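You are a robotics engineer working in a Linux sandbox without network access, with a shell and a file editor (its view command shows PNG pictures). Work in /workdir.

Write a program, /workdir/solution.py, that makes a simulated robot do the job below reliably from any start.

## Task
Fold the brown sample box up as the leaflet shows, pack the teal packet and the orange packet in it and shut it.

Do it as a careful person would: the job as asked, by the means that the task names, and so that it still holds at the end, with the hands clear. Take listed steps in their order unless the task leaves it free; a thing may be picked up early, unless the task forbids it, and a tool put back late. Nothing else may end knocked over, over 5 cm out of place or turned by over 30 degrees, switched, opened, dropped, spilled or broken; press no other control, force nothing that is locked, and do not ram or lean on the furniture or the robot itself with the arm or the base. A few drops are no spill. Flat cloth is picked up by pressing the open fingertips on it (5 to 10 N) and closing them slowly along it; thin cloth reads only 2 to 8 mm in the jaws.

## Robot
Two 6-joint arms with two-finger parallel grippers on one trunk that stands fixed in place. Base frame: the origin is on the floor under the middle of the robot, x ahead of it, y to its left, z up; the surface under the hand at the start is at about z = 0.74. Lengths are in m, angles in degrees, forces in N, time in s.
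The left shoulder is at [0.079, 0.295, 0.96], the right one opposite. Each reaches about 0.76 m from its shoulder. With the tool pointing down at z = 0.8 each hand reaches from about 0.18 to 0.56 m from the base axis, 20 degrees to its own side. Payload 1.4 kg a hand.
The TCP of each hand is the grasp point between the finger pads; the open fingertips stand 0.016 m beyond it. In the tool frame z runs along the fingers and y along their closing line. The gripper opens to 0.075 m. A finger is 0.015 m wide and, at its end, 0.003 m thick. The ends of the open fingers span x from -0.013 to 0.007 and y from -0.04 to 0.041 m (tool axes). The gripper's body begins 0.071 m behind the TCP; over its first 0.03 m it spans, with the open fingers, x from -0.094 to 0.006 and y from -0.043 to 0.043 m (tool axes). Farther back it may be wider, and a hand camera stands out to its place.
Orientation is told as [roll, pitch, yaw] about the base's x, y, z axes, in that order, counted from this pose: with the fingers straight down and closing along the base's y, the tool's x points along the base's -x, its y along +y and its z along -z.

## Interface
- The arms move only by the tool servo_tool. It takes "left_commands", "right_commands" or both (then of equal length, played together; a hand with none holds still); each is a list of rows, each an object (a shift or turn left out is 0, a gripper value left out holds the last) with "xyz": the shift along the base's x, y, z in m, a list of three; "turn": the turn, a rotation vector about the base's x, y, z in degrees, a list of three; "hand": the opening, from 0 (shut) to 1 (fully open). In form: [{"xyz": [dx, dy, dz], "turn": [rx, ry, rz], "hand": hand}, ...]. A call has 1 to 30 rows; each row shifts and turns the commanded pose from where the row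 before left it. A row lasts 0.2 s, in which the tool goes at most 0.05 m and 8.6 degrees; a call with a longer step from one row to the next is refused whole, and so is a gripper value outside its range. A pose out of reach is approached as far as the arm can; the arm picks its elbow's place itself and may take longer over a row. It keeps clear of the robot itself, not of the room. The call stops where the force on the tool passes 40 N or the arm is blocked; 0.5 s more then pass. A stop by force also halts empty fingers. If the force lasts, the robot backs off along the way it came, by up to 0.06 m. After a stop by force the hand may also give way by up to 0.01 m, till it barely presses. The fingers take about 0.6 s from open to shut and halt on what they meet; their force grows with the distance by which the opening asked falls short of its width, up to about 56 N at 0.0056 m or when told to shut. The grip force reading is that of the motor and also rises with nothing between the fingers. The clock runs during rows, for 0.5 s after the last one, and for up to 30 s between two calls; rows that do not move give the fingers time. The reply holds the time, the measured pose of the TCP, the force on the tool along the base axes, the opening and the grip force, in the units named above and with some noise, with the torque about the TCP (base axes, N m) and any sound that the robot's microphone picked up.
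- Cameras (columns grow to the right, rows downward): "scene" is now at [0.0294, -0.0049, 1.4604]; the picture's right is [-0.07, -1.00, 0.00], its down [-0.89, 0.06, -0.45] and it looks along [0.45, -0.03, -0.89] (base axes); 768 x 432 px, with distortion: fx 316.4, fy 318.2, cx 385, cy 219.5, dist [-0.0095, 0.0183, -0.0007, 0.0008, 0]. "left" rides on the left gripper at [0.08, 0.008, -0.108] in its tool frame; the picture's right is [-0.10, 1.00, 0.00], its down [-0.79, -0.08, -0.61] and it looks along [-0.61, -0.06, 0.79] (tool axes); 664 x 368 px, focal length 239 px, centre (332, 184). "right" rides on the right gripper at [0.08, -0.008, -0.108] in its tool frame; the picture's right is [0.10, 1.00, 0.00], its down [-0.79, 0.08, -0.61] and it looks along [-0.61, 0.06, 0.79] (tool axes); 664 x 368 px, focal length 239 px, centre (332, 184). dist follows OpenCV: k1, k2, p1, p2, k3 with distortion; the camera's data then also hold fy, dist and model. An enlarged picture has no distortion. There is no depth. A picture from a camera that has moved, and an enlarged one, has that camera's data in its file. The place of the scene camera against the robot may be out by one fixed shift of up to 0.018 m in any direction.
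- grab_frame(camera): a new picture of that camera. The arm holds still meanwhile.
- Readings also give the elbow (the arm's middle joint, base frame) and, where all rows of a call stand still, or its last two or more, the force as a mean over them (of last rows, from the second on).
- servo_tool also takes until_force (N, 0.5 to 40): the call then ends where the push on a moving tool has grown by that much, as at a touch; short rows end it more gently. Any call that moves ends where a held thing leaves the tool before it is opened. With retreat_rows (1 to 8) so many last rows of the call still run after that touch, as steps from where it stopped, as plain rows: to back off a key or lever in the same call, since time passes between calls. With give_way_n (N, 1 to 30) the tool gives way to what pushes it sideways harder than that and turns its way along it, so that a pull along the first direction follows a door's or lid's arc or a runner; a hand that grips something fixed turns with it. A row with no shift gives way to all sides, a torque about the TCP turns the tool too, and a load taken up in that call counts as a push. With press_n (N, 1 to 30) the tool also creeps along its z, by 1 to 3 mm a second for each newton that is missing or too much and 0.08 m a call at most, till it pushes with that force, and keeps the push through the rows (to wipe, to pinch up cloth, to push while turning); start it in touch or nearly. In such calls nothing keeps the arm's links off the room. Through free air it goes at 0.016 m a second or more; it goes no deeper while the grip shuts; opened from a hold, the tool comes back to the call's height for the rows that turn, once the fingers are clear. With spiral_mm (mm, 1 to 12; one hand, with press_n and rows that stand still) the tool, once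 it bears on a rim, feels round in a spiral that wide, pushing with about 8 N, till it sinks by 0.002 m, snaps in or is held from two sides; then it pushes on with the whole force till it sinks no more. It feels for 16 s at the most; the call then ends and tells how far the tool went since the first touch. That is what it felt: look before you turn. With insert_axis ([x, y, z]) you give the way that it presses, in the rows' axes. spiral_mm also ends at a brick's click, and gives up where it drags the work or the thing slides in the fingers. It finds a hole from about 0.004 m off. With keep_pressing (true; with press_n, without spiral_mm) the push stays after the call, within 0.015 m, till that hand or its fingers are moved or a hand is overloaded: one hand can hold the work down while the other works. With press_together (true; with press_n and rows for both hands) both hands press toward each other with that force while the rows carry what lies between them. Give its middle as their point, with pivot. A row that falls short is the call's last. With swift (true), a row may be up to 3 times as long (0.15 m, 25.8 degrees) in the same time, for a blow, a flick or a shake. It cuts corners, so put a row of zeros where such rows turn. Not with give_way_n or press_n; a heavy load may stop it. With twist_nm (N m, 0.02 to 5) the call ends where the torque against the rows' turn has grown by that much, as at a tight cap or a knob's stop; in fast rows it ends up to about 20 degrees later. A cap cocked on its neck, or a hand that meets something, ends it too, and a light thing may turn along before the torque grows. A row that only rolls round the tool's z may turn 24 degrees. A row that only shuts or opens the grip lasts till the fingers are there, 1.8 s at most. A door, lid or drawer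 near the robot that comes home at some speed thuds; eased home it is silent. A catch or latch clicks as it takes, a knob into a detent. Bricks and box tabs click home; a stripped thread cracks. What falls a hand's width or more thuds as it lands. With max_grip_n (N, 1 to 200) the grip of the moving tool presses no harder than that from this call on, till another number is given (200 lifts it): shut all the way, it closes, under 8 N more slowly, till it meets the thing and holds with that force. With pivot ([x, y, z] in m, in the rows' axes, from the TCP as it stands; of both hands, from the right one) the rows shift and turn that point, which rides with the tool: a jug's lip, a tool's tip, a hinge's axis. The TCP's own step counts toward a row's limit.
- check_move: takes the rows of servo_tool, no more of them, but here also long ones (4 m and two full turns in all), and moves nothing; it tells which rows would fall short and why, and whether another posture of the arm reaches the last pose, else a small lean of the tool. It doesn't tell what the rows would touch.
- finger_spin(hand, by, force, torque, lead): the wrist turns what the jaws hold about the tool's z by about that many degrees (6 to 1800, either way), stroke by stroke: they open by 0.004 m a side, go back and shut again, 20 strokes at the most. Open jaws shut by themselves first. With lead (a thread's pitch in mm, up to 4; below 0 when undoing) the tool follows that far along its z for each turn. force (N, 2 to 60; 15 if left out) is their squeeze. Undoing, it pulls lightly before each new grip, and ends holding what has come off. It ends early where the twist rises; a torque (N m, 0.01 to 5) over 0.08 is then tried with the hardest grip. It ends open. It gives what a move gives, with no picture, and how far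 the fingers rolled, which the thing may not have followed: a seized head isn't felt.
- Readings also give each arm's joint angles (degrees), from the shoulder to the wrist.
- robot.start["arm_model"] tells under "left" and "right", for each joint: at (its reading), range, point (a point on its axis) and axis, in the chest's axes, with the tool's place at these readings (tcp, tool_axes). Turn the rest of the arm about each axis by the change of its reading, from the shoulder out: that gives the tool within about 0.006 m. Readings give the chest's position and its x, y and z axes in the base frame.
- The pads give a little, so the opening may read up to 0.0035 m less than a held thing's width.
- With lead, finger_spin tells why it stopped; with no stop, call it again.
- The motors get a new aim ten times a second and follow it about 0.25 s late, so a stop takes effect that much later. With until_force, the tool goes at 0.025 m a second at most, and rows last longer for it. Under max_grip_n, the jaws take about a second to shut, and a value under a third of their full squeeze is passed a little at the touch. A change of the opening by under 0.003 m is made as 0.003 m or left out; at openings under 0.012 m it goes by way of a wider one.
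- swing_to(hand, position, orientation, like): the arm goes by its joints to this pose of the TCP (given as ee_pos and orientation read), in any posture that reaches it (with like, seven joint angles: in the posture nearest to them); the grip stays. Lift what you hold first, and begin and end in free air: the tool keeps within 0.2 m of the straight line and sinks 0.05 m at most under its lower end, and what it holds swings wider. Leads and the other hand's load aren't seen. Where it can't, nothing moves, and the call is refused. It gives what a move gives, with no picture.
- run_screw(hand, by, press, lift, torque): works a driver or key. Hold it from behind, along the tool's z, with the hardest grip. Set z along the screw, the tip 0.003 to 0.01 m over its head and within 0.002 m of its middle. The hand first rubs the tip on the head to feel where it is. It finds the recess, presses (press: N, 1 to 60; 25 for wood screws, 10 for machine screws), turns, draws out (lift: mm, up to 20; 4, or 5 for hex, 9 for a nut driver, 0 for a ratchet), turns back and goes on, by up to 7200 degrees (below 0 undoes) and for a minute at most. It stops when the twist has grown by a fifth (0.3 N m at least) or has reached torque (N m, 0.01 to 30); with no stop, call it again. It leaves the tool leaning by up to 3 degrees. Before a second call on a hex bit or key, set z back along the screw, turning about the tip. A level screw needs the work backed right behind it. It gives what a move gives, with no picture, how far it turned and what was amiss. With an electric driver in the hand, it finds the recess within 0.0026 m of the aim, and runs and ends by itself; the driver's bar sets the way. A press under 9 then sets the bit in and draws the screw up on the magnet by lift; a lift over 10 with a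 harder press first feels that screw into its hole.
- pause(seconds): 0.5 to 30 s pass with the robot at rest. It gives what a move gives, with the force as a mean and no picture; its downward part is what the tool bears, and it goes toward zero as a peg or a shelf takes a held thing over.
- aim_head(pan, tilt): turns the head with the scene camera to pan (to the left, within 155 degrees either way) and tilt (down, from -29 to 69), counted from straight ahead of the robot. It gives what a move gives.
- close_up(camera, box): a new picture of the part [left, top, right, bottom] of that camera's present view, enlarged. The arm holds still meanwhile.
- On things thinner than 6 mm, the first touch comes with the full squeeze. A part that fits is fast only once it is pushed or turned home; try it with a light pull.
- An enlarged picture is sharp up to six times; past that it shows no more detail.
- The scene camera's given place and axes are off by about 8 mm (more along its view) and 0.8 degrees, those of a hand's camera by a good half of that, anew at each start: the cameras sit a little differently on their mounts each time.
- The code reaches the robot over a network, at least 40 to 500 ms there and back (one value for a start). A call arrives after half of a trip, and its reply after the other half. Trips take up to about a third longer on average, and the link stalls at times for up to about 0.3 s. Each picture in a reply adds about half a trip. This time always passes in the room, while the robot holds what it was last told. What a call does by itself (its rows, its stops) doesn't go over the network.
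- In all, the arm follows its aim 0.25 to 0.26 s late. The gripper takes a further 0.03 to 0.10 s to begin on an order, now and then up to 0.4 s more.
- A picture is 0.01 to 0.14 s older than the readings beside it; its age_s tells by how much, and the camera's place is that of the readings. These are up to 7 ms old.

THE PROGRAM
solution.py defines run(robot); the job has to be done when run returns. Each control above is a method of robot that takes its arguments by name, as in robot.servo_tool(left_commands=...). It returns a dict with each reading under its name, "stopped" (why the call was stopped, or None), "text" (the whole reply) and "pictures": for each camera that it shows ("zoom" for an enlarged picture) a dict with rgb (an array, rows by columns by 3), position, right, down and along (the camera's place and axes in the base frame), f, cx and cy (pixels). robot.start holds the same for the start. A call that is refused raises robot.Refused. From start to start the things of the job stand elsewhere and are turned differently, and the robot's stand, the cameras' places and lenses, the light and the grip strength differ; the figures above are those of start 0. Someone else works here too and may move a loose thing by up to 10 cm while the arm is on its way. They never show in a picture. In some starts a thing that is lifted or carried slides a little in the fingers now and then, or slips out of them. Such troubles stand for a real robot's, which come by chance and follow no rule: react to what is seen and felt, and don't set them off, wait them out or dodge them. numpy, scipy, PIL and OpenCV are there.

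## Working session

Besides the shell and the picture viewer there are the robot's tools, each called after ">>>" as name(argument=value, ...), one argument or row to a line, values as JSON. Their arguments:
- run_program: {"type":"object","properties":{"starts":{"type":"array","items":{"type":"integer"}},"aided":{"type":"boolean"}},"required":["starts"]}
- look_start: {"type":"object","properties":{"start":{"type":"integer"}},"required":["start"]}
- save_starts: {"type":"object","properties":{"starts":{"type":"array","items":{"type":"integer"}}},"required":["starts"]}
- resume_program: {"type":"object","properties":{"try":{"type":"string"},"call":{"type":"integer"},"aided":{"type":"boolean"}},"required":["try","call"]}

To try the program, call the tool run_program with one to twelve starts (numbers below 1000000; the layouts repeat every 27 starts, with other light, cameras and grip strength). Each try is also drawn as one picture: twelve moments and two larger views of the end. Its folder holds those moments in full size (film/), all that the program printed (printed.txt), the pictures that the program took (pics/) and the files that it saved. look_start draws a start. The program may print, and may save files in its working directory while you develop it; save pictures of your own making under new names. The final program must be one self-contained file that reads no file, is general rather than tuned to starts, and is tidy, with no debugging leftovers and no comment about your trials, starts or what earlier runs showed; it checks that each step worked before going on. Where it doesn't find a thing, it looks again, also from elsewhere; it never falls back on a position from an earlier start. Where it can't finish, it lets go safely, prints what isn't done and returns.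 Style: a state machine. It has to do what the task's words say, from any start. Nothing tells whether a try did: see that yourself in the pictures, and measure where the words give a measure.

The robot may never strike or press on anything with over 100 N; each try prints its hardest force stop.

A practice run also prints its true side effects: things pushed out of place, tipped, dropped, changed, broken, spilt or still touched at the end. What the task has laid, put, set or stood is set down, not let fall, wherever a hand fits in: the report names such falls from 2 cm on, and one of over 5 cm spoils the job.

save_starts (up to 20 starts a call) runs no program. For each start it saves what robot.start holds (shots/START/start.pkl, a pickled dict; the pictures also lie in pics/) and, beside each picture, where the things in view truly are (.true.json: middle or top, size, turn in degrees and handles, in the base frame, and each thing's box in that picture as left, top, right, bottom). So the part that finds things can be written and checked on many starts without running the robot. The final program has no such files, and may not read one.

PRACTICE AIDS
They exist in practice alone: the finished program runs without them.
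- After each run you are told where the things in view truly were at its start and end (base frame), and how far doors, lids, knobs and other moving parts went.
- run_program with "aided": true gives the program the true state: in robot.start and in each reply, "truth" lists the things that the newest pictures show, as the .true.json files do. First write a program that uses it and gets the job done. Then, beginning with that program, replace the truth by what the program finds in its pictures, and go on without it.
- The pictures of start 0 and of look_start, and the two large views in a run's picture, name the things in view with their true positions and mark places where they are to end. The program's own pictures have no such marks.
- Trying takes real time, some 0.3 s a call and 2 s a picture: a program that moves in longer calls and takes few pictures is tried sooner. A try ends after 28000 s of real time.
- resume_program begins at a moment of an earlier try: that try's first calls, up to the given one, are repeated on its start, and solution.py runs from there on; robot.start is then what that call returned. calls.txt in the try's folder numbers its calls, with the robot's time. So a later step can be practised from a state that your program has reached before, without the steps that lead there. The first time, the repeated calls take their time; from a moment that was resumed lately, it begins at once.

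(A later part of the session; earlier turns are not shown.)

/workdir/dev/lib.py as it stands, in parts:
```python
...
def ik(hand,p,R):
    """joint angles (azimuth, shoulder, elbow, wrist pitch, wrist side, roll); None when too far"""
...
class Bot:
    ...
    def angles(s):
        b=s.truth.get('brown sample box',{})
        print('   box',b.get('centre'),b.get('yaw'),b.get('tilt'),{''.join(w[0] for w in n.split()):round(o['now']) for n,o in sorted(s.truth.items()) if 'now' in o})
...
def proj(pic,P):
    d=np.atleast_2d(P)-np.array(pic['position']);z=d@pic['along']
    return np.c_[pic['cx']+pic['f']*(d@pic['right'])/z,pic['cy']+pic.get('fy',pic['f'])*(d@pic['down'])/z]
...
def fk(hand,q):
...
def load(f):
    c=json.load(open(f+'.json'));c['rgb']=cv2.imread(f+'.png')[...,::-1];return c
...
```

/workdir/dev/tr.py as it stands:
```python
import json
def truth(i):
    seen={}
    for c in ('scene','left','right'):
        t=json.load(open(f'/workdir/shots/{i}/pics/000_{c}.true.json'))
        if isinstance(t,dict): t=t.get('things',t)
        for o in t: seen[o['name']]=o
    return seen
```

```bash
mkdir -p /workdir/src; cd /workdir/src; cat > a_head.py <<'EOF'
import cv2
import numpy as np
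from scipy.spatial.transform import Rotation

UP = np.array([0.0, 0.0, 1.0])
TABLE = 0.74
MM = 0.001


# ---------------------------------------------------------------- geometry

def unit(v):
    v = np.asarray(v, float)
    return v / np.linalg.norm(v)


def turn(axis, degrees):
    return Rotation.from_rotvec(unit(axis) * np.radians(degrees)).as_matrix()


def twist(vector):
    return Rotation.from_rotvec(vector).as_matrix()


def twist_of(R):
    return Rotation.from_matrix(R).as_rotvec()


def heading(v):
    return np.degrees(np.arctan2(v[1], v[0]))


def wrap(degrees):
    return (degrees + 180.0) % 360.0 - 180.0


def axes(z, y):
    """Tool axes with the fingers along z, closing as nearly along y as can be."""
    z = unit(z)
    y = unit(y - z * (z @ np.asarray(y, float)))
    return np.column_stack([np.cross(y, z), y, z])

EOF
cat > c_model.py <<'EOF'

# ---------------------------------------------------------------- the carton

HALF = 1.5 * MM


class Panel:
    """One flat part of the blank. Its outline (mm) starts and ends at its hinge."""

    def __init__(self, parent, outward, outline):
        self.parent = parent
        self.outline = np.array([[x, y, 0.0] for x, y in outline]) * MM
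        self.pivot = (self.outline[0] + self.outline[-1]) / 2
        self.outward = np.array([*outward, 0.0])
        self.axis = np.cross(self.outward, UP)
        hull = cv2.convexHull(np.float32(outline))[:, 0] * MM
        along = np.roll(hull, -1, 0) - hull
        self.normals = along[:, ::-1] * [1, -1] / np.linalg.norm(along, axis=1)[:, None]
        self.offsets = (self.normals * hull).sum(1)

    def covers(self, flat, rim=0.0):
        return (flat[:, :2] @ self.normals.T - self.offsets).max(1) < rim


def blank():
    """The blank with x to its right, y toward the lid and the middle of the base at the origin."""
    def even(half):
        return half + [(-x, y) for x, y in half[::-1]]

    panels = {"base": Panel(None, (0, 0), even([(71.5, -61.5), (71.5, 61.5)]))}
    for s, tag in ((1, "+"), (-1, "-")):
        def sided(points):
            return [(s * x, y) for x, y in points]

        side = "side" + tag
        panels[side] = Panel("base", (s, 0), sided([(71.5, -58.3), (118.5, -58.3), (118.5, 58.3), (71.5, 58.3)]))
        panels["front ear" + tag] = Panel(side, (0, -1), sided(
            [(74.1, -58.3), (74.1, -117.6), (106.5, -117.6), (116.8, -98), (116.8, -58.3)]))
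        panels["back ear" + tag] = Panel(side, (0, 1), sided(
            [(74.1, 58.3), (74.1, 114), (106.8, 114), (116.8, 94), (116.8, 58.3)]))
    panels["front"] = Panel("base", (0, -1), even([(72.6, -61.5), (72.6, -109.6)]))
    panels["top"] = Panel("front", (0, -1), even([(68.3, -109.6), (68.3, -116.5)]))
    panels["inner"] = Panel("top", (0, -1), even(
        [(65.3, -116.5), (65.3, -161.5), (56, -161.5), (54, -164.5), (23.5, -164.5), (21.5, -161.5)]))
    panels["back"] = Panel("base", (0, 1), even([(71.1, 61.5), (71.1, 109.6)]))
    panels["lid"] = Panel("back", (0, 1), even([(67.2, 109.6), (67.2, 222.7)]))
    panels["flap"] = Panel("lid", (0, 1), even([(61.5, 222.7), (50.6, 262.3)]))
    for s, tag in ((1, "+"), (-1, "-")):
        panels["wing" + tag] = Panel("lid", (s, 0), [(s * x, y) for x, y in [
            (67.2, 115.8), (74.2, 117.4), (83.2, 123.4), (93.3, 136.4), (106.5, 160.5), (106.5, 200.7), (67.2, 216)]])
    return panels


PANELS = blank()
NAMES = list(PANELS)
HINGES = NAMES[1:]
SLOTS = [np.array([[s * 20.7, -57, 0], [s * 57, -57, 0], [s * 57, -52.4, 0], [s * 20.7, -52.4, 0]]) * MM
         for s in (1, -1)]


def carried_by(name):
    """The panel and all that hangs on it."""
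    found = [name]
    for other in NAMES:
        if PANELS[other].parent in found:
            found.append(other)
    return found


class Carton:
    """Where the base lies and how far (degrees) each crease is folded."""

    def __init__(self, centre, R, angles=None):
        self.centre, self.R = np.array(centre, float), np.array(R, float)
        self.angles = {name: 0.0 for name in HINGES}
        self.angles.update(angles or {})

    @classmethod
    def lying(cls, x, y, yaw, angles=None):
        return cls([x, y, TABLE + HALF], turn(UP, yaw), angles)

    @property
    def yaw(self):
        return heading(self.R[:, 0])

    def with_angles(self, angles):
        return Carton(self.centre, self.R, {**self.angles, **angles})

    def moved(self, R, shift):
        """The carton after the rigid motion p -> R p + shift."""
        return Carton(R @ self.centre + shift, R @ self.R, self.angles)

    def at(self, x, y, z=0.0):
        return self.centre + self.R @ np.array([x, y, z]) * MM

    def frames(self):
        """For each panel the motion (R, shift) that takes flat places to the room."""
        frames = {"base": (self.R, self.centre)}
        for name in HINGES:
            panel = PANELS[name]
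            R, shift = frames[panel.parent]
            bent = R @ twist(panel.axis * np.radians(self.angles[name]))
            frames[name] = bent, shift + (R - bent) @ panel.pivot
        return frames

    def on(self, name, x, y, z=0.0):
        """The place in the room of a point (mm) given on the flat blank."""
        R, shift = self.frames()[name]
        return shift + R @ np.array([x, y, z]) * MM

    def corners(self, names=NAMES):
        frames = self.frames()
        return np.vstack([PANELS[n].outline @ frames[n][0].T + frames[n][1] for n in names])

EOF
cat > d_vision.py <<'EOF'

# ---------------------------------------------------------------- seeing

def edge_marks(spacing=7 * MM):
    """Points along the blank's edges: panel, place, direction, outward normal, hinge or -1."""
    marks = []

    def add(index, a, b, inside, hinge=-1, skip=()):
        length = np.linalg.norm(b - a)
        along = (b - a) / length
        out = np.cross(along, UP)
        out *= np.sign(out @ ((a + b) / 2 - inside))
        count = int(round(length / spacing))
        for k in range(count):
            p = a + (b - a) * (k + 0.5) / count
            if not any(child.covers((p + out * MM)[None])[0] for child in skip):
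                marks.append((index, p, along, out, hinge))

    for index, (name, panel) in enumerate(PANELS.items()):
        children = [p for p in PANELS.values() if p.parent == name]
        middle = panel.outline.mean(0)
        for a, b in zip(panel.outline, panel.outline[1:]):
            if name != "base":
                add(index, a, b, middle, skip=children)
        if name != "base":
            add(index, panel.outline[-1], panel.outline[0], middle, index)
    for slot in SLOTS:
        for a, b in ((slot[0], slot[1]), (slot[2], slot[3])):
            add(0, a, b, (a + b) - slot.mean(0))
    return [np.array(column) for column in zip(*marks)]


MARK_PANEL, MARK_PLACE, MARK_ALONG, MARK_OUT, MARK_HINGE = edge_marks()
MARK_PARENT = np.array([NAMES.index(PANELS[NAMES[i]].parent or "base") for i in MARK_PANEL])
MOVED_BY = np.array([[NAMES[i] in carried_by(name) for name in HINGES] for i in MARK_PANEL])


def step(x, at, width):
    return 0.5 + 0.5 * np.tanh((x - at) / width)


def tints(rgb, blur=0.8):
    """Log brightness, red over green and green over blue."""
    logs = np.log(cv2.GaussianBlur(np.float32(rgb), (0, 0), blur) + 4.0)
    return np.dstack([logs.mean(2), logs[..., 0] - logs[..., 1], logs[..., 1] - logs[..., 2]])


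class View:
    """A picture with its camera; R holds the camera's right, down and along as columns."""

    def __init__(self, picture, cast=(0.0, 0.05)):
        self.rgb = np.asarray(picture["rgb"])
        self.position = np.array(picture["position"], float)
        self.R = np.column_stack([picture["right"], picture["down"], picture["along"]])
        self.R = Rotation.from_matrix(self.R).as_matrix()
        self.f = np.array([picture["f"], picture.get("fy", picture["f"])], float)
        self.middle = np.array([picture["cx"], picture["cy"]], float) - 0.5
        self.size = np.array(self.rgb.shape[1::-1])
        if "dist" in picture:
            K = np.array([[self.f[0], 0, self.middle[0]], [0, self.f[1], self.middle[1]], [0, 0, 1]])
            self.rgb = cv2.undistort(self.rgb, K, np.array(picture["dist"], float))
        self.tint = tints(self.rgb) - np.float32([0, *cast])
        red, yellow = cv2.GaussianBlur(self.tint[..., 1:], (0, 0), 0.8).transpose(2, 0, 1)
        self.card = np.float32(step(yellow, 0.2, 0.07) * step(red, 0.06, 0.05) * (1 - step(red, 0.6, 0.08)))
        self.layers = np.dstack([self.tint, self.card])

    def project(self, points):
        local = (np.atleast_2d(points) - self.position) @ self.R
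        depth = np.maximum(local[:, 2], 1e-3)
        return self.middle + self.f * local[:, :2] / depth[:, None], local[:, 2]

    def rays(self, pixels):
        pixels = np.atleast_2d(pixels)
        return np.column_stack([(pixels - self.middle) / self.f, np.ones(len(pixels))]) @ self.R.T

    def onto(self, pixels, height):
        rays = self.rays(pixels)
        return self.position + rays * ((height - self.position[2]) / rays[:, 2])[:, None]

    def shows(self, pixels, rim=3):
        return ((pixels > rim) & (pixels < self.size - 1 - rim)).all(-1)

    def read(self, layer, pixels):
        flat = np.float32(pixels).reshape(len(pixels), -1, 2)
        values = cv2.remap(layer, flat[..., 0], flat[..., 1], cv2.INTER_LINEAR, borderMode=cv2.BORDER_REPLICATE)
        return values.reshape(pixels.shape[:-1] + layer.shape[2:])


def first_hits(frames, eye, rays, skip=None, rim=0.0):
    """How far along each ray (1 = its full length) it first meets a panel."""
    nearest = np.full(len(rays), np.inf)
    for index, name in enumerate(NAMES):
        R, shift = frames[name]
        start, way = (eye - shift) @ R, rays @ R
        reach = -start[2] / np.where(np.abs(way[:, 2]) < 1e-9, 1e-9, way[:, 2])
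        hit = (reach > 0) & PANELS[name].covers(start + way * reach[:, None], rim)
        if skip is not None:
            hit &= (skip != index).all(0)
        nearest = np.where(hit, np.minimum(nearest, reach), nearest)
    return nearest


class Outline:
    """The edges of a carton that a view should show, with how each should look."""

    def __init__(self, carton, view, wanted=None):
        frames = carton.frames()
        Rs = np.array([frames[n][0] for n in NAMES])
        R, shift = Rs[MARK_PANEL], np.array([frames[n][1] for n in NAMES])[MARK_PANEL]
        place = np.einsum("nij,nj->ni", R, MARK_PLACE) + shift
        bend = np.array([0.0] + [carton.angles[n] for n in HINGES])[MARK_PANEL]
        crease = MARK_HINGE >= 0
        pixels, depth = view.project(place)
        keep = view.shows(pixels) & (depth > 0.03) & (~crease | (bend > 25))
        if wanted is not None:
            keep &= wanted
        ids = np.flatnonzero(keep)
        skip = np.array([MARK_PANEL[ids], np.where(crease[ids], MARK_PARENT[ids], -1)])
        lifted = place[ids] - view.position
        ids = ids[first_hits(frames, view.position, lifted, skip, 1.2 * MM) > 1 - 2.5 * MM / depth[ids]]

        R, place, pixels, crease = R[ids], place[ids], pixels[ids], crease[ids]
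        along, out = np.einsum("nij,nj->ni", R, MARK_ALONG[ids]), np.einsum("nij,nj->ni", R, MARK_OUT[ids])
        sight = view.position - place
        face = R[:, :, 2] * np.sign((R[:, :, 2] * sight).sum(1))[:, None]
        tangent = view.project(place + along * MM)[0] - pixels
        scale = view.f[0] * MM / depth[ids]
        self.length = np.linalg.norm(tangent, axis=1)
        tangent /= self.length[:, None] + 1e-9
        normal = tangent[:, ::-1] * [1, -1]

        def across(offset):
            return ((view.project(place + offset)[0] - pixels) * normal).sum(1)

        normal *= np.where(across(out * MM) < 0, -1, 1)[:, None]
        near, far = across(face * HALF), across(-face * HALF)
        beyond = view.rays(pixels + normal * (np.maximum(4 * scale, 3))[:, None])
        self.free = np.isinf(first_hits(frames, view.position, beyond, rim=MM))
        self.inner = np.where(crease & self.free, 1.5 * scale, near)
        self.outer = np.where(crease, self.inner, np.maximum(near, far))
        self.weight = np.where(crease & ~self.free, 0.4, 1.0) * np.minimum(self.length / scale * 1.5, 1)
        self.ids, self.place, self.pixels, self.depth = ids, place, pixels, depth[ids]
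        self.tangent, self.normal, self.scale, self.frames = tangent, normal, scale, frames

    def likeness(self, view, offsets):
        """How much (0 to 1) the picture looks like each edge, when shifted across itself by the offsets."""
        def strip(shift):
            across = (offsets[None] + shift[:, None])[..., None, None] * self.normal[:, None, None]
            sideways = np.array([-1.0, -0.5, 0.0, 0.5, 1.0])[:, None] * (self.tangent * np.minimum(
                2.5 * self.length, 6)[:, None])[:, None, None]
            return view.read(view.layers, self.pixels[:, None, None] + across + sideways).mean(2)

        def contrast(a, b):
            change = np.linalg.norm((a - b)[..., :3] * [1, 1.5, 1.5], axis=-1)
            return change ** 2 / (change ** 2 + 0.2 ** 2)

        inside, outside = strip(self.inner - 3), strip(self.outer + 3)
        edge = (contrast(strip(self.inner - 1), strip(self.inner + 1))
                + contrast(strip(self.outer - 1), strip(self.outer + 1))) / 2
        card = np.maximum(inside[..., 3], 0.15)
        return card * np.where(self.free[:, None], (0.15 + 0.85 * edge) * (1 - 0.85 * outside[..., 3]),
                               edge * (0.5 + 0.5 * outside[..., 3]))

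    def pull(self, view, reach):
        """For each edge the shift (pixels) to its likeliest place within about reach, and the trust in it."""
        count = int(np.ceil(2.5 * reach / 0.75))
        offsets = np.arange(-count, count + 1) * 0.75
        like = self.likeness(view, offsets)
        shown = view.shows(self.pixels[:, None] + offsets[None, :, None] * self.normal[:, None])
        odds = like ** 3 * shown * np.exp(-0.5 * (offsets / reach) ** 2)
        total = odds.sum(1) + 1e-9
        shift = odds @ offsets / total
        spread = odds @ offsets ** 2 / total - shift ** 2
        return shift, self.weight * total / (total + 0.1) * reach ** 2 / (reach ** 2 + spread)

    def slopes(self, view):
        """Pixels across each edge per metre that its point moves in the room."""
        local = (self.place - view.position) @ view.R
        g = self.normal * view.f / self.depth[:, None]
        return np.column_stack([g, -(g * local[:, :2]).sum(1) / self.depth]) @ view.R.T


def refine(carton, views, doubt, reaches=(8, 6, 4, 3, 2, 1.5, 1.5)):
    """Fit the carton's edges to the views.

    doubt gives the standard error of the first guess: "shift" (m) and "turn" (degrees) along
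    the room's axes, and degrees under a crease's name. Returns the carton and the errors left.
    """
    sigma = np.concatenate([np.broadcast_to(doubt.get("shift", 0.0), 3),
                            np.radians(np.broadcast_to(doubt.get("turn", 0.0), 3)),
                            np.radians([doubt.get(n, 0.0) for n in HINGES])]) + 1e-7
    first, state, spread = carton, np.zeros(len(sigma)), sigma
    for reach in reaches:
        H, g = np.diag(sigma ** -2.0), -state / sigma ** 2
        for view in views:
            outline = Outline(carton, view)
            if not len(outline.ids):
                continue
            shift, trust = outline.pull(view, reach)
            slope = outline.slopes(view)
            J = [slope, np.cross(outline.place - carton.centre, slope)]
            for k, name in enumerate(HINGES):
                R, origin = outline.frames[name]
                way = np.cross(R @ PANELS[name].axis, outline.place - origin - R @ PANELS[name].pivot)
                J.append(((way * slope).sum(1) * MOVED_BY[outline.ids, k])[:, None])
            J = np.hstack(J)
            weight = trust / (2.0 + 0.3 * reach ** 2)
            H += J.T @ (J * weight[:, None])
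            g += J.T @ (shift * weight)
        state = state + np.linalg.solve(H, g)
        spread = np.sqrt(np.diag(np.linalg.inv(H)))
        carton = Carton(first.centre + state[:3], twist(state[3:6]) @ first.R,
                        {n: first.angles[n] + np.degrees(a) for n, a in zip(HINGES, state[6:])})
    return carton, {"shift": spread[:3], "turn": np.degrees(spread[3:6]), **dict(zip(HINGES, np.degrees(spread[6:])))}


def agreement(carton, views, slack=1.5, names=None):
    """The mean likeness of the edges that should show, and their number."""
    wanted = None if names is None else np.isin(MARK_PANEL, [NAMES.index(n) for n in names])
    total = count = 0.0
    for view in views:
        outline = Outline(carton, view, wanted)
        if len(outline.ids):
            like = outline.likeness(view, np.linspace(-slack, slack, 1 + 2 * int(np.ceil(slack)))).max(1)
            total += like @ outline.weight
            count += outline.weight.sum()
    return total / (count + 1e-6), count

EOF
cat > /workdir/dev/dv.py <<'EOF'
"""offline helpers"""
import pickle,json,glob,sys,time
for f in sorted(glob.glob('/workdir/src/[a-d]_*.py')): exec(compile(open(f).read(),f,'exec'))
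np.set_printoptions(precision=4,suppress=True,linewidth=200)
TN={'side+':'right side','side-':'left side','front ear+':'right front ear','front ear-':'left front ear','back ear+':'right back ear','back ear-':'left back ear','front':'front wall','top':'wall top','inner':'inner wall','back':'back wall','lid':'lid','flap':'lid flap','wing+':'right lid wing','wing-':'left lid wing'}
def draw(carton,view,col=(0,255,0),im=None,k=1):
    if im is None: im=cv2.resize(view.rgb[...,::-1].copy(),None,fx=k,fy=k)
    o=Outline(carton,view)
    for p,n,t,a,b,fr in zip(o.pixels,o.normal,o.tangent,o.inner,o.outer,o.free):
        for d in {a,b}:
            q=(p+n*d+.5)*k-.5
            cv2.line(im,tuple(np.int32((q-t*1.5)*16)),tuple(np.int32((q+t*1.5)*16)),col if fr else (255,255,0),1,cv2.LINE_AA,4)
    return im
def mont(ims,cols,f='/workdir/pics/m.png',size=None):
    size=size or ims[0].shape[1::-1]
    ims=[cv2.resize(i,size,interpolation=cv2.INTER_AREA) for i in ims];ims+=[np.zeros_like(ims[0])]*(-len(ims)%cols)
    cv2.imwrite(f,np.vstack([np.hstack(ims[k:k+cols]) for k in range(0,len(ims),cols)]))
def loadpic(f):
    c=json.load(open(f+'.json'));c['rgb']=cv2.imread(f+'.png')[...,::-1].copy();return c
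EOF
cat > /tmp/t.py <<'EOF'
exec(open('/workdir/dev/dv.py').read())
ims=[];out={}
for s in (0,8,16):
    tr,log,sc,z,te=pickle.load(open(f'/workdir/runs/022_start{s}/cal.pkl','rb'))
    o=tr['brown sample box'];a=np.array(tr['left side']['pivot'] if 'left side' in tr else te['left side']['pivot'])
    c0=Carton.lying(*o['centre'][:2],o['yaw'])
    res=[]
    for k,l in enumerate(log):
        v=View(l[3]);t=time.time()
        c,e=refine(c0,[v],{'shift':.02,'turn':5},(24,20,16,12,10,8,6,4,3,2,1.5,1.5,1.5))
        ag=agreement(c,[v]);res.append((c.centre,c.R,ag,e))
        if s==8:
            if k%4==0: print(s,k,l[0],(c.centre-c0.centre)*1000,np.degrees(twist_of(c.R@c0.R.T)).round(1),np.round(ag,2),round(time.time()-t,2));ims.append(draw(c,v))
    out[s]=(c0.centre,c0.R,res);print([round(r[2][0],2) for r in res])
    v=View(z);c,e=refine(c0,[v],{'shift':.02,'turn':1},(24,20,16,12,10,8,6,4,3,2,1.5,1.5,1.5));print('scene',(c.centre-c0.centre)*1000,np.degrees(twist_of(c.R@c0.R.T)).round(1),agreement(c,[v]),e['shift'],e['turn'])
    if s==8: ims.append(draw(c,v))
pickle.dump(out,open('/tmp/fits.pkl','wb'))
mont(ims,3)
EOF
python3 /tmp/t.py
```

```text
[np.float64(0.46), np.float64(0.34), np.float64(0.37), np.float64(0.41), np.float64(0.41), np.float64(0.47), np.float64(0.34), np.float64(0.42), np.float64(0.44), np.float64(0.5), np.float64(0.41), np.float64(0.39), np.float64(0.37), np.float64(0.5), np.float64(0.34), np.float64(0.42), np.float64(0.46), np.float64(0.41), np.float64(0.43), np.float64(0.38), np.float64(0.43), np.float64(0.42), np.float64(0.61), np.float64(0.49), np.float64(0.63), np.float64(0.5), np.float64(0.44), np.float64(0.6), np.float64(0.55), np.float64(0.55), np.float64(0.3), np.float64(0.5), np.float64(0.59), np.float64(0.49), np.float64(0.51), np.float64(0.45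), np.float64(0.55), np.float64(0.49), np.float64(0.53), np.float64(0.45), np.float64(0.49), np.float64(0.53), np.float64(0.43), np.float64(0.53)]
scene [ 15.9446 -12.133   -5.3034] [-0.4  0.4  0.2] (np.float64(0.6118196386503534), np.float64(280.0)) [0.0006 0.0002 0.0013] [0.3206 0.273  0.0877]
8 0 left [-0.8708  8.113  -9.3076] [0.7 0.7 0.1] [  0.55 246.  ] 0.31
8 4 left [ 8.431   2.4759 -0.4468] [ 0.4 -0.2  0.7] [  0.44 170.  ] 0.22
8 8 left [ 9.2316 -2.3893  6.1306] [-0.1 -0.5  1.1] [  0.5  161.68] 0.21
8 12 left [6.4431 1.1047 5.4754] [0.2 0.2 1. ] [  0.56 170.83] 0.21
8 16 left [-2.7169 -1.0798  7.2514] [0.1 0.  0.4] [  0.55 108.64] 0.14
8 20 left [-2.8421 -1.9088  6.1105] [-0.1  0.   0.7] [  0.5  210.68] 0.25
8 24 right [ 3.7881 -0.8194 -1.8226] [ 0.  -2.8  0.9] [  0.7  267.49] 0.33
8 28 right [-0.2738  7.294   5.8033] [ 0.7 -2.5  0.2] [  0.68 178.98] 0.23
8 32 right [-3.4921  5.7683  5.0876] [-0.6 -2.5  1.4] [  0.48 211.56] 0.25
8 36 right [-2.689   3.3185  0.8285] [ 0.  -2.   1.6] [  0.61 215.  ] 0.25
8 40 right [ 2.0713 10.456   5.0583] [ 0.  -1.9  1.8] [  0.61 182.  ] 0.22
[np.float64(0.55), np.float64(0.58), np.float64(0.58), np.float64(0.5), np.float64(0.44), np.float64(0.5), np.float64(0.49), np.float64(0.56), np.float64(0.5), np.float64(0.42), np.float64(0.47), np.float64(0.4), np.float64(0.56), np.float64(0.55), np.float64(0.53), np.float64(0.43), np.float64(0.55), np.float64(0.55), np.float64(0.51), np.float64(0.54), np.float64(0.5), np.float64(0.57), np.float64(0.66), np.float64(0.5), np.float64(0.7), np.float64(0.71), np.float64(0.51), np.float64(0.56), np.float64(0.68), np.float64(0.65), np.float64(0.57), np.float64(0.69), np.float64(0.48), np.float64(0.6), np.float64(0.3), np.float64(0.5), np.float64(0.61), np.float64(0.63), np.float64(0.59), np.float64(0.55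), np.float64(0.61), np.float64(0.49), np.float64(0.66), np.float64(0.64)]
scene [-14.3905   3.0915  -1.5544] [-0.8  1.   0.6] (np.float64(0.6541210835348631), np.float64(265.0)) [0.0005 0.0002 0.0012] [0.3573 0.2546 0.0826]
[np.float64(0.48), np.float64(0.45), np.float64(0.61), np.float64(0.59), np.float64(0.55), np.float64(0.58), np.float64(0.51), np.float64(0.51), np.float64(0.6), np.float64(0.52), np.float64(0.51), np.float64(0.61), np.float64(0.61), np.float64(0.61), np.float64(0.55), np.float64(0.54), np.float64(0.57), np.float64(0.5), np.float64(0.51), np.float64(0.48), np.float64(0.57), np.float64(0.54), np.float64(0.51), np.float64(0.44), np.float64(0.53), np.float64(0.44), np.float64(0.53), np.float64(0.18), np.float64(0.56), np.float64(0.55), np.float64(0.53), np.float64(0.47), np.float64(0.44), np.float64(0.54), np.float64(0.4), np.float64(0.44), np.float64(0.49), np.float64(0.44), np.float64(0.48), np.float64(0.45), np.float64(0.46), np.float64(0.54), np.float64(0.41), np.float64(0.48)]
scene [-13.781   10.6179  -7.6625] [0.2 0.7 0.7] (np.float64(0.6127932963805619), np.float64(280.0)) [0.0007 0.0003 0.0015] [0.4223 0.2505 0.099 ]
```

View /workdir/pics/m.png

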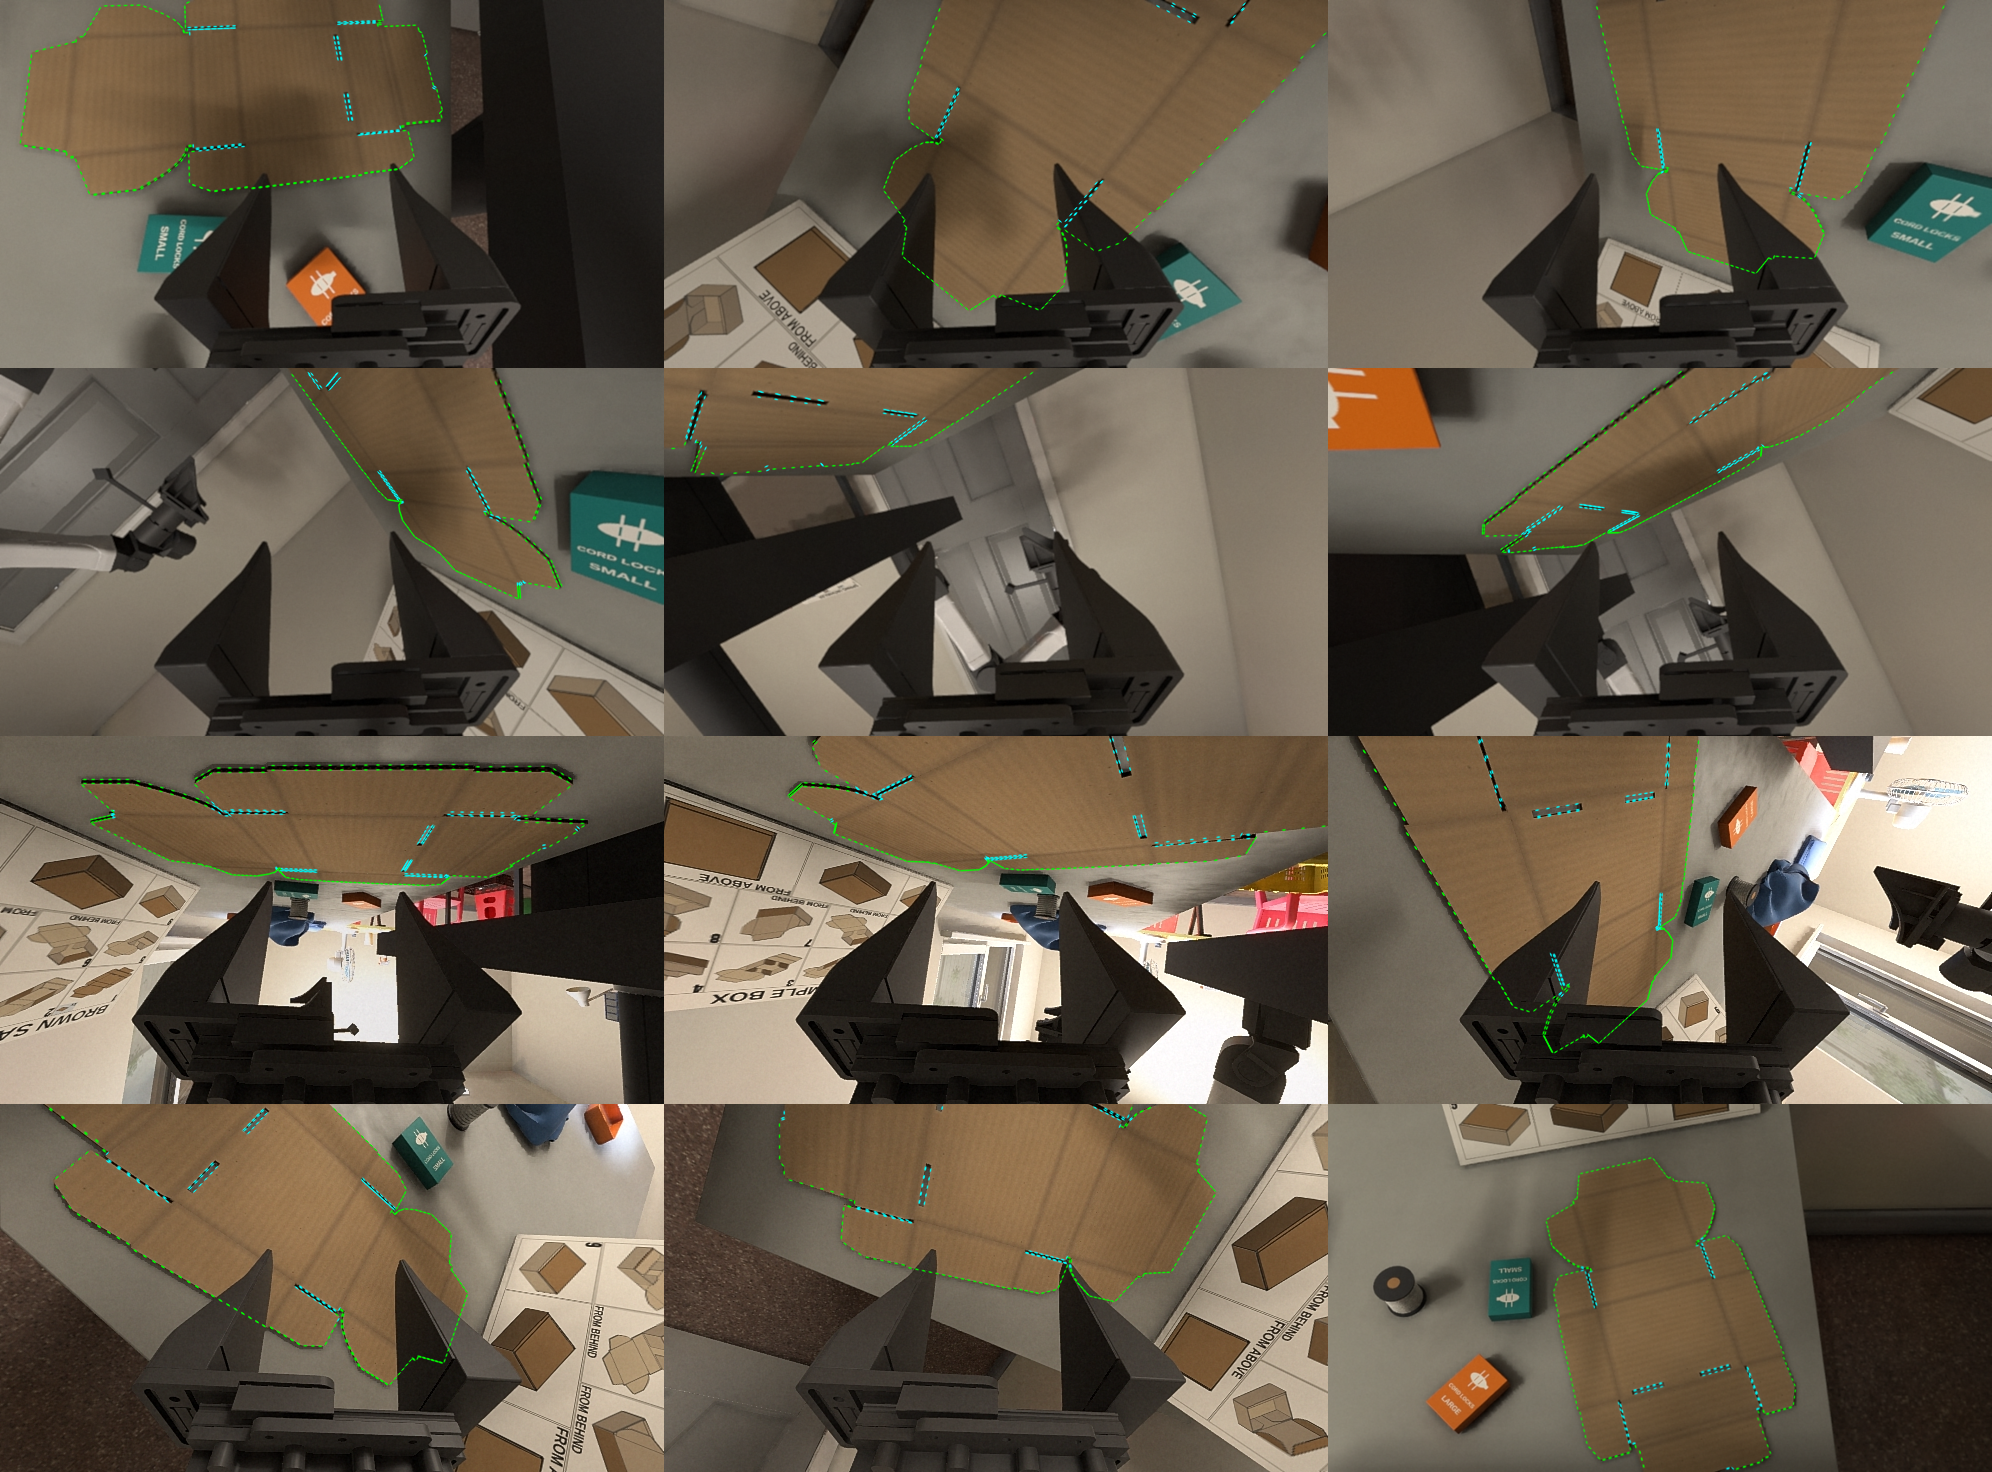

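```bash
cat > /tmp/t2.py <<'EOF'
exec(open('/workdir/dev/dv.py').read())
sys.path.insert(0,'/workdir/dev');import lib
from scipy.optimize import least_squares
F=pickle.load(open('/tmp/fits.pkl','rb'))
def grav(h,q):
    az,q2,q4,q5,side,roll=np.radians(q)
    a1=np.pi/2-q2; a2=np.radians(103.755)-q2-q4; a3=np.pi/2-q2-q4-q5
    w=np.cos(a3)*np.cos(side)
    return np.cos(a1),np.cos(a2),np.cos(a3),w,np.sin(a3)*np.sin(side)
for s in (0,8,16):
    tr,log,sc,z,te=pickle.load(open(f'/workdir/runs/022_start{s}/cal.pkl','rb'))
    c0,B0,res=F[s]
    for h in('left','right'):
        D=[]
        for l,r in zip(log,res):
            if l[0]!=h or r[2][0]<.33: continue
            v=View(l[3]);p,R=l[2];q=lib.ik(h,p,R);pf,Rf=lib.fk(h,q)
            D.append((q,R.T@(v.position-p),R.T@v.R,v.R.T@(r[0]-v.position),v.R.T@r[1],lib.ik(h,*l[1])))
        def resid(x,sag,ret=False):
            out=[]
            for q,mp,mR,bp,bR,qc in D:
                c1,c2,c3,w,sd=grav(h,q)
                dq=x[:6].copy()
                if sag: dq+=np.array([0,x[15]*c1+x[16]*c2,x[17]*c2+x[18]*w,x[19]*w,x[20]*sd,0])
                p,R=lib.fk(h,q+dq)
                cp=p+R@(mp+x[6:9]*MM);cR=R@twist(np.radians(x[9:12]))@mR
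                B=turn(UP,x[14])@B0;c=c0+[x[12]*MM,x[13]*MM,0]
                Rm=cR@bR@B.T
                tipw=p+R@[0,0,.016]
                e=cp+cR@bp+Rm@(tipw-c)-tipw
                out.append(np.r_[e/MM,np.degrees(twist_of(Rm))*3])
            out=np.array(out)
            if ret: return out
            return np.r_[out.ravel(),x[:6]/3,x[6:9]/4,x[9:12]/.6,x[12:15]/.3,x[15:]/2]
        o=resid(np.zeros(21),0,True);print(s,h,len(D),'raw rms',np.sqrt((o**2).mean(0)).round(1))
        for sag in(0,1):
            x=least_squares(resid,np.zeros(21),args=(sag,),loss='soft_l1',f_scale=2).x;o=resid(x,sag,True)
            print('   sag',sag,'rms',np.sqrt((o**2).mean(0)).round(1),'dq',x[:6].round(2),'mount',x[6:12].round(1),'box',x[12:15].round(1),x[15:].round(2) if sag else '')
EOF
python3 /tmp/t2.py
```

```text
0 left 22 raw rms [3.8 7.9 3.3 2.9 3.7 4.7]
   sag 0 rms [1.2 1.5 1.  1.2 1.6 0.8] dq [ 0.59  0.23 -0.04  0.81  0.64 -1.13] mount [ 4.7  3.1 -1.9  0.2 -0.2 -0.2] box [-0.2  0.2  0.3] 
   sag 1 rms [1.2 1.5 1.  1.1 1.5 0.8] dq [ 0.56 -0.08  0.21  0.7   0.73 -1.09] mount [ 4.8  3.3 -2.   0.3 -0.2 -0.2] box [-0.1  0.1  0.3] [-0.18  0.62 -0.43 -0.35  0.96 -0.28]
0 right 21 raw rms [ 6.6  5.3  9.2  6.8  4.5 10.4]
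   sag 0 rms [2.1 1.6 1.2 1.  0.8 0.6] dq [-0.74  1.3  -1.8   3.04  0.04 -4.4 ] mount [-3.7  0.6  7.1  0.3  0.5 -0.2] box [-3.  -0.6 -0.5] 
   sag 1 rms [1.2 1.6 0.9 0.7 0.7 0.6] dq [-0.72  0.25 -2.16  3.54 -0.33 -4.44] mount [-3.9 -0.2  7.3  0.3  0.5 -0.2] box [-0.4 -0.2 -0.5] [-0.84  2.4  -1.07  1.21 -0.05 -0.65]
8 left 22 raw rms [4.9 4.5 6.2 1.3 1.2 2.1]
   sag 0 rms [1.1 1.2 1.  0.6 0.5 0.6] dq [ 0.51  0.09  0.15  0.2  -0.64  1.02] mount [ 6.4  2.6  2.8  0.   0.2 -0.1] box [-0.3  0.2  0.2] 
   sag 1 rms [1.  1.1 0.8 0.5 0.5 0.7] dq [ 0.48 -0.61  0.06  0.27 -0.48  0.96] mount [ 6.4  2.8  3.4  0.1  0.2 -0.1] box [-0.2  0.2  0.2] [ 0.13  0.67 -0.09  0.46  0.41 -0.15]
8 right 21 raw rms [3.6 6.2 4.4 1.8 6.6 4.2]
   sag 0 rms [1.5 1.6 1.4 0.9 1.1 0.8] dq [-1.42  0.07  0.25  1.38  0.7   0.64] mount [-4.  -2.   4.  -0.4 -0.   0.1] box [-0.7 -0.5 -0.6] 
   sag 1 rms [1.1 1.5 1.2 0.8 0.9 0.8] dq [-1.42 -0.73  0.25  1.78  0.67  0.57] mount [-4.3 -2.6  5.5 -0.3 -0.1  0.2] box [-0.3 -0.2 -0.6] [-0.16  1.08 -0.63  0.74  0.28  0.06]
16 left 22 raw rms [6.3 8.5 6.5 2.3 4.5 5.7]
   sag 0 rms [0.7 1.2 1.1 0.6 0.6 0.7] dq [ 0.3   0.37 -0.12  0.55  0.71 -2.19] mount [10.3 -2.4 -5.8  0.5 -0.1  0.1] box [-0.1  0.   0.3] 
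   sag 1 rms [0.8 1.1 1.  0.6 0.6 0.7] dq [ 0.28  0.44 -0.69  0.56  0.79 -2.28] mount [10.1 -2.3 -5.3  0.5 -0.1  0.1] box [-0.1  0.   0.4] [ 0.46 -0.56  0.56  0.63 -0.28 -0.17]
16 right 21 raw rms [2.2 5.  4.5 2.1 5.4 0.8]
   sag 0 rms [1.2 1.1 1.  0.5 0.6 0.7] dq [ 0.36 -0.98  2.08 -2.83  0.09 -0.77] mount [-0.8  2.3  3.3 -0.1  0.1 -0.1] box [0.4 0.1 1. ] 
   sag 1 rms [0.7 1.  0.9 0.6 0.5 0.7] dq [ 0.34  0.55 -0.4  -3.07  0.09 -0.71] mount [-0.9  2.7  3.4 -0.1  0.1 -0.1] box [0.2 0.  0.9] [ 0.55 -2.2   3.04  0.01  0.74  0.1 ]
```

```bash
cat > /tmp/t3.py <<'EOF'
src=open('/tmp/t2.py').read()
exec(src[:src.index("        o=resid(np.zeros(21)")]+'''
        full=least_squares(resid,np.zeros(21),args=(0,),loss='soft_l1',f_scale=2).x
        A=list(D);rng=np.random.default_rng(0)
        for n in(4,6,8):
            es=[]
            for t in range(5):
                st=len(A)/n;D=[A[int(st*k+rng.uniform(0,st))] for k in range(n)]
                x=least_squares(resid,np.zeros(21),args=(0,),loss='soft_l1',f_scale=2).x
                es+=[lib.fk(h,a[0]+x[:6])[0]-lib.fk(h,a[0]+full[:6])[0] for a in A]
            print(s,h,n,(np.sqrt((np.array(es)**2).mean(0))/MM).round(1),end=' | ')
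        e=np.array([a[0]-a[5] for a in A]);ep=np.array([lib.fk(h,a[0])[0]-lib.fk(h,a[5])[0] for a in A])/MM
        print('\\n   read-cmd joints mean',e.mean(0).round(2),'sd',e.std(0).round(2),'pos',ep.mean(0).round(1),ep.std(0).round(1),'down',ep[[0,1,3,4,6,7]].mean(0).round(1),'up',ep[[2,5,8]].mean(0).round(1))
''')
EOF
python3 /tmp/t3.py; cd /workdir; python3 - <<'EOF'
import sys;sys.path.insert(0,'dev')
from tr import truth
import numpy as np
for i in range(27):
    t=truth(i);t={k.replace('brown sample box ',''):v for k,v in t.items()}
    sp=np.array(t['spool of white cord']['centre'][:2]) if 'spool of white cord' in t else np.array([np.nan]*2);co=sp+[-.243,-.488]
    f=lambda n:(str(((np.array(t[n]['centre'][:2])-co)*1000).round().astype(int))+' %4d'%t[n]['yaw']) if n in t and np.isfinite(co[0]) else '-'
    print(i,co.round(3),f('brown sample box'),'|',f('teal packet'),'|',f('orange packet'))
EOF
```

```text
0 left 4 [1.1 1.  2.2] | 0 left 6 [0.6 0.9 1.1] | 0 left 8 [0.8 0.4 1. ] | 
   read-cmd joints mean [ 0.17 -0.36 -0.1   0.37  0.03 -0.25] sd [0.22 0.7  0.83 0.72 0.6  0.3 ] pos [1.  0.7 2.6] [3.  1.6 6.3] down [ 3.1 -0.5  6.2] up [-2.   1.9 -7. ]
0 right 4 [3.4 1.4 2.4] | 0 right 6 [2.7 1.8 1.7] | 0 right 8 [3.4 0.7 1.3] | 
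   read-cmd joints mean [ 0.06 -0.63  0.03  0.36 -0.19 -0.25] sd [0.23 0.63 0.61 0.5  0.6  0.25] pos [ 0.1 -0.2  2.9] [2.6 2.1 5.7] down [ 1.5 -0.6  5.4] up [-2.2 -0.4 -2.8]
8 left 4 [0.7 1.3 1.3] | 8 left 6 [0.6 0.7 0.8] | 8 left 8 [0.9 0.5 0.7] | 
   read-cmd joints mean [ 0.02 -0.37 -0.06  0.22  0.09 -0.36] sd [0.26 0.8  0.58 0.51 0.62 0.3 ] pos [ 0.3 -0.3  2.2] [3.1 1.6 6.7] down [ 2.2 -0.6  5.6] up [-4.8  1.8 -7.9]
8 right 4 [1.3 2.6 1.7] | 8 right 6 [1.1 0.9 0.8] | 8 right 8 [0.8 0.5 1.3] | 
   read-cmd joints mean [-0.04 -0.36  0.2   0.09 -0.16 -0.3 ] sd [0.19 0.77 0.52 0.52 0.47 0.21] pos [-0.2 -0.6  1.2] [3.  1.5 5.9] down [1.8 0.1 5. ] up [-4.3 -2.5 -7.3]
16 left 4 [1.1 1.6 0.9] | 16 left 6 [0.4 0.6 0.6] | 16 left 8 [0.2 0.7 0.6] | 
   read-cmd joints mean [ 0.07 -0.26 -0.11  0.22  0.03 -0.32] sd [0.23 0.83 0.58 0.51 0.56 0.26] pos [0.8 0.1 2. ] [2.5 2.2 7.7] down [ 3.  -0.5  7. ] up [-1.9  2.1 -6.3]
16 right 4 [0.7 0.6 1. ] | 16 right 6 [0.4 0.4 1.3] | 16 right 8 [0.6 0.6 1.3] | 
   read-cmd joints mean [ 0.07 -0.27 -0.25  0.43 -0.02 -0.27] sd [0.24 0.74 0.58 0.5  0.55 0.21] pos [-0.   0.3  2.5] [2.4 2.  6.7] down [ 0.  -0.3  4.2] up [ 0.6 -0.2  1.2]
0 [ 0.207 -0.178] [179 144] -114 | [110 357]   -1 | [325 353]  -48
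1 [ 0.157 -0.228] [188 170]  -70 | [153 424]  116 | [331 403] -108
2 [ 0.307 -0.328] [145 124]  -88 | [104 373]  -56 | [253 313]   22
3 [ 0.257 -0.278] [228 150] -106 | [253 342]   50 | [ 79 416]   67
4 [nan nan] - | - | -
5 [ 0.257 -0.278] [226 149] -102 | [ 94 390]  103 | [278 377]   63
6 [ 0.257 -0.178] [155 146]  -70 | [ 74 445] -104 | [335 356] -112
7 [ 0.257 -0.278] [187 161]  -79 | [ 90 351] -172 | [370 366] -152
8 [ 0.157 -0.178] [190 174]  -75 | [252 362]   95 | [122 394] -132
9 [ 0.207 -0.228] [165 204]  -61 | [ 64 409]  -42 | [178 391]  124
10 [nan nan] - | - | -
11 [nan nan] - | - | -
12 [nan nan] - | - | -
13 [ 0.207 -0.178] [262 154] -106 | [181 416]  107 | [295 314]   89
14 [nan nan] - | - | -
15 [ 0.207 -0.278] [273 168]  -68 | [195 327]   95 | [ 98 432]  -67
16 [ 0.257 -0.278] [146 191]  -98 | [131 382]   88 | [249 373]  -90
17 [ 0.207 -0.278] [258 222] -117 | [129 426]  -23 | [327 419]  103
18 [nan nan] - | - | -
19 [ 0.157 -0.228] [110 220]  -96 | [135 429]   68 | [352 405]  118
20 [nan nan] - | - | -
21 [nan nan] - | - | -
22 [ 0.207 -0.178] [178 150]  -98 | [ 96 389]  120 | [238 363]   98
23 [ 0.157 -0.228] [330 161]   58 | [153 412]   74 | [301 395]  -11
24 [ 0.157 -0.128] [208 170]  -79 | [ 99 345]  -74 | [305 396]  176
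25 [ 0.157 -0.128] [158 128] -102 | [118 446]  -82 | [360 312]   17
26 [ 0.207 -0.178] [265  98]   84 | [ 93 376]    8 | [332 342] -137
```

```bash
cd /workdir; ls runs/*/geo.pkl; cat > /tmp/t.py <<'EOF'
exec(open('/workdir/dev/dv.py').read())
g=pickle.load(open(sorted(glob.glob('/workdir/runs/*/geo.pkl'))[-1],'rb'))
ims=[]
for nm,pic,(p,R) in g:
    v=View(pic);im=v.rgb[...,::-1].copy();im=np.uint8(255*(im/255.)**.6)
    a=0 if nm=='y' else 1
    for z in range(-260,41,20):
        for u in range(-120,121,20):
            q=np.zeros(3);q[a]=u;q[2]=z
            if a==1:q[0]=-30
            px=v.project(p+R@q*MM)[0][0]
            cv2.circle(im,tuple(np.int32(px)),2 if(u==0 or z==0) else 1,(0,0,255) if u==0 and z==0 else (0,255,255) if u%100==0 or z%100==0 else (0,255,0),-1)
    px=v.project(p+R@np.eye(3)[a]*.12)[0][0];cv2.putText(im,'+'+'xy'[a],tuple(np.int32(px)),0,.6,(0,0,255),2)
    ims.append(im)
mont(ims,2)
EOF
python3 /tmp/t.py
```

```text
runs/013_start0/geo.pkl
```

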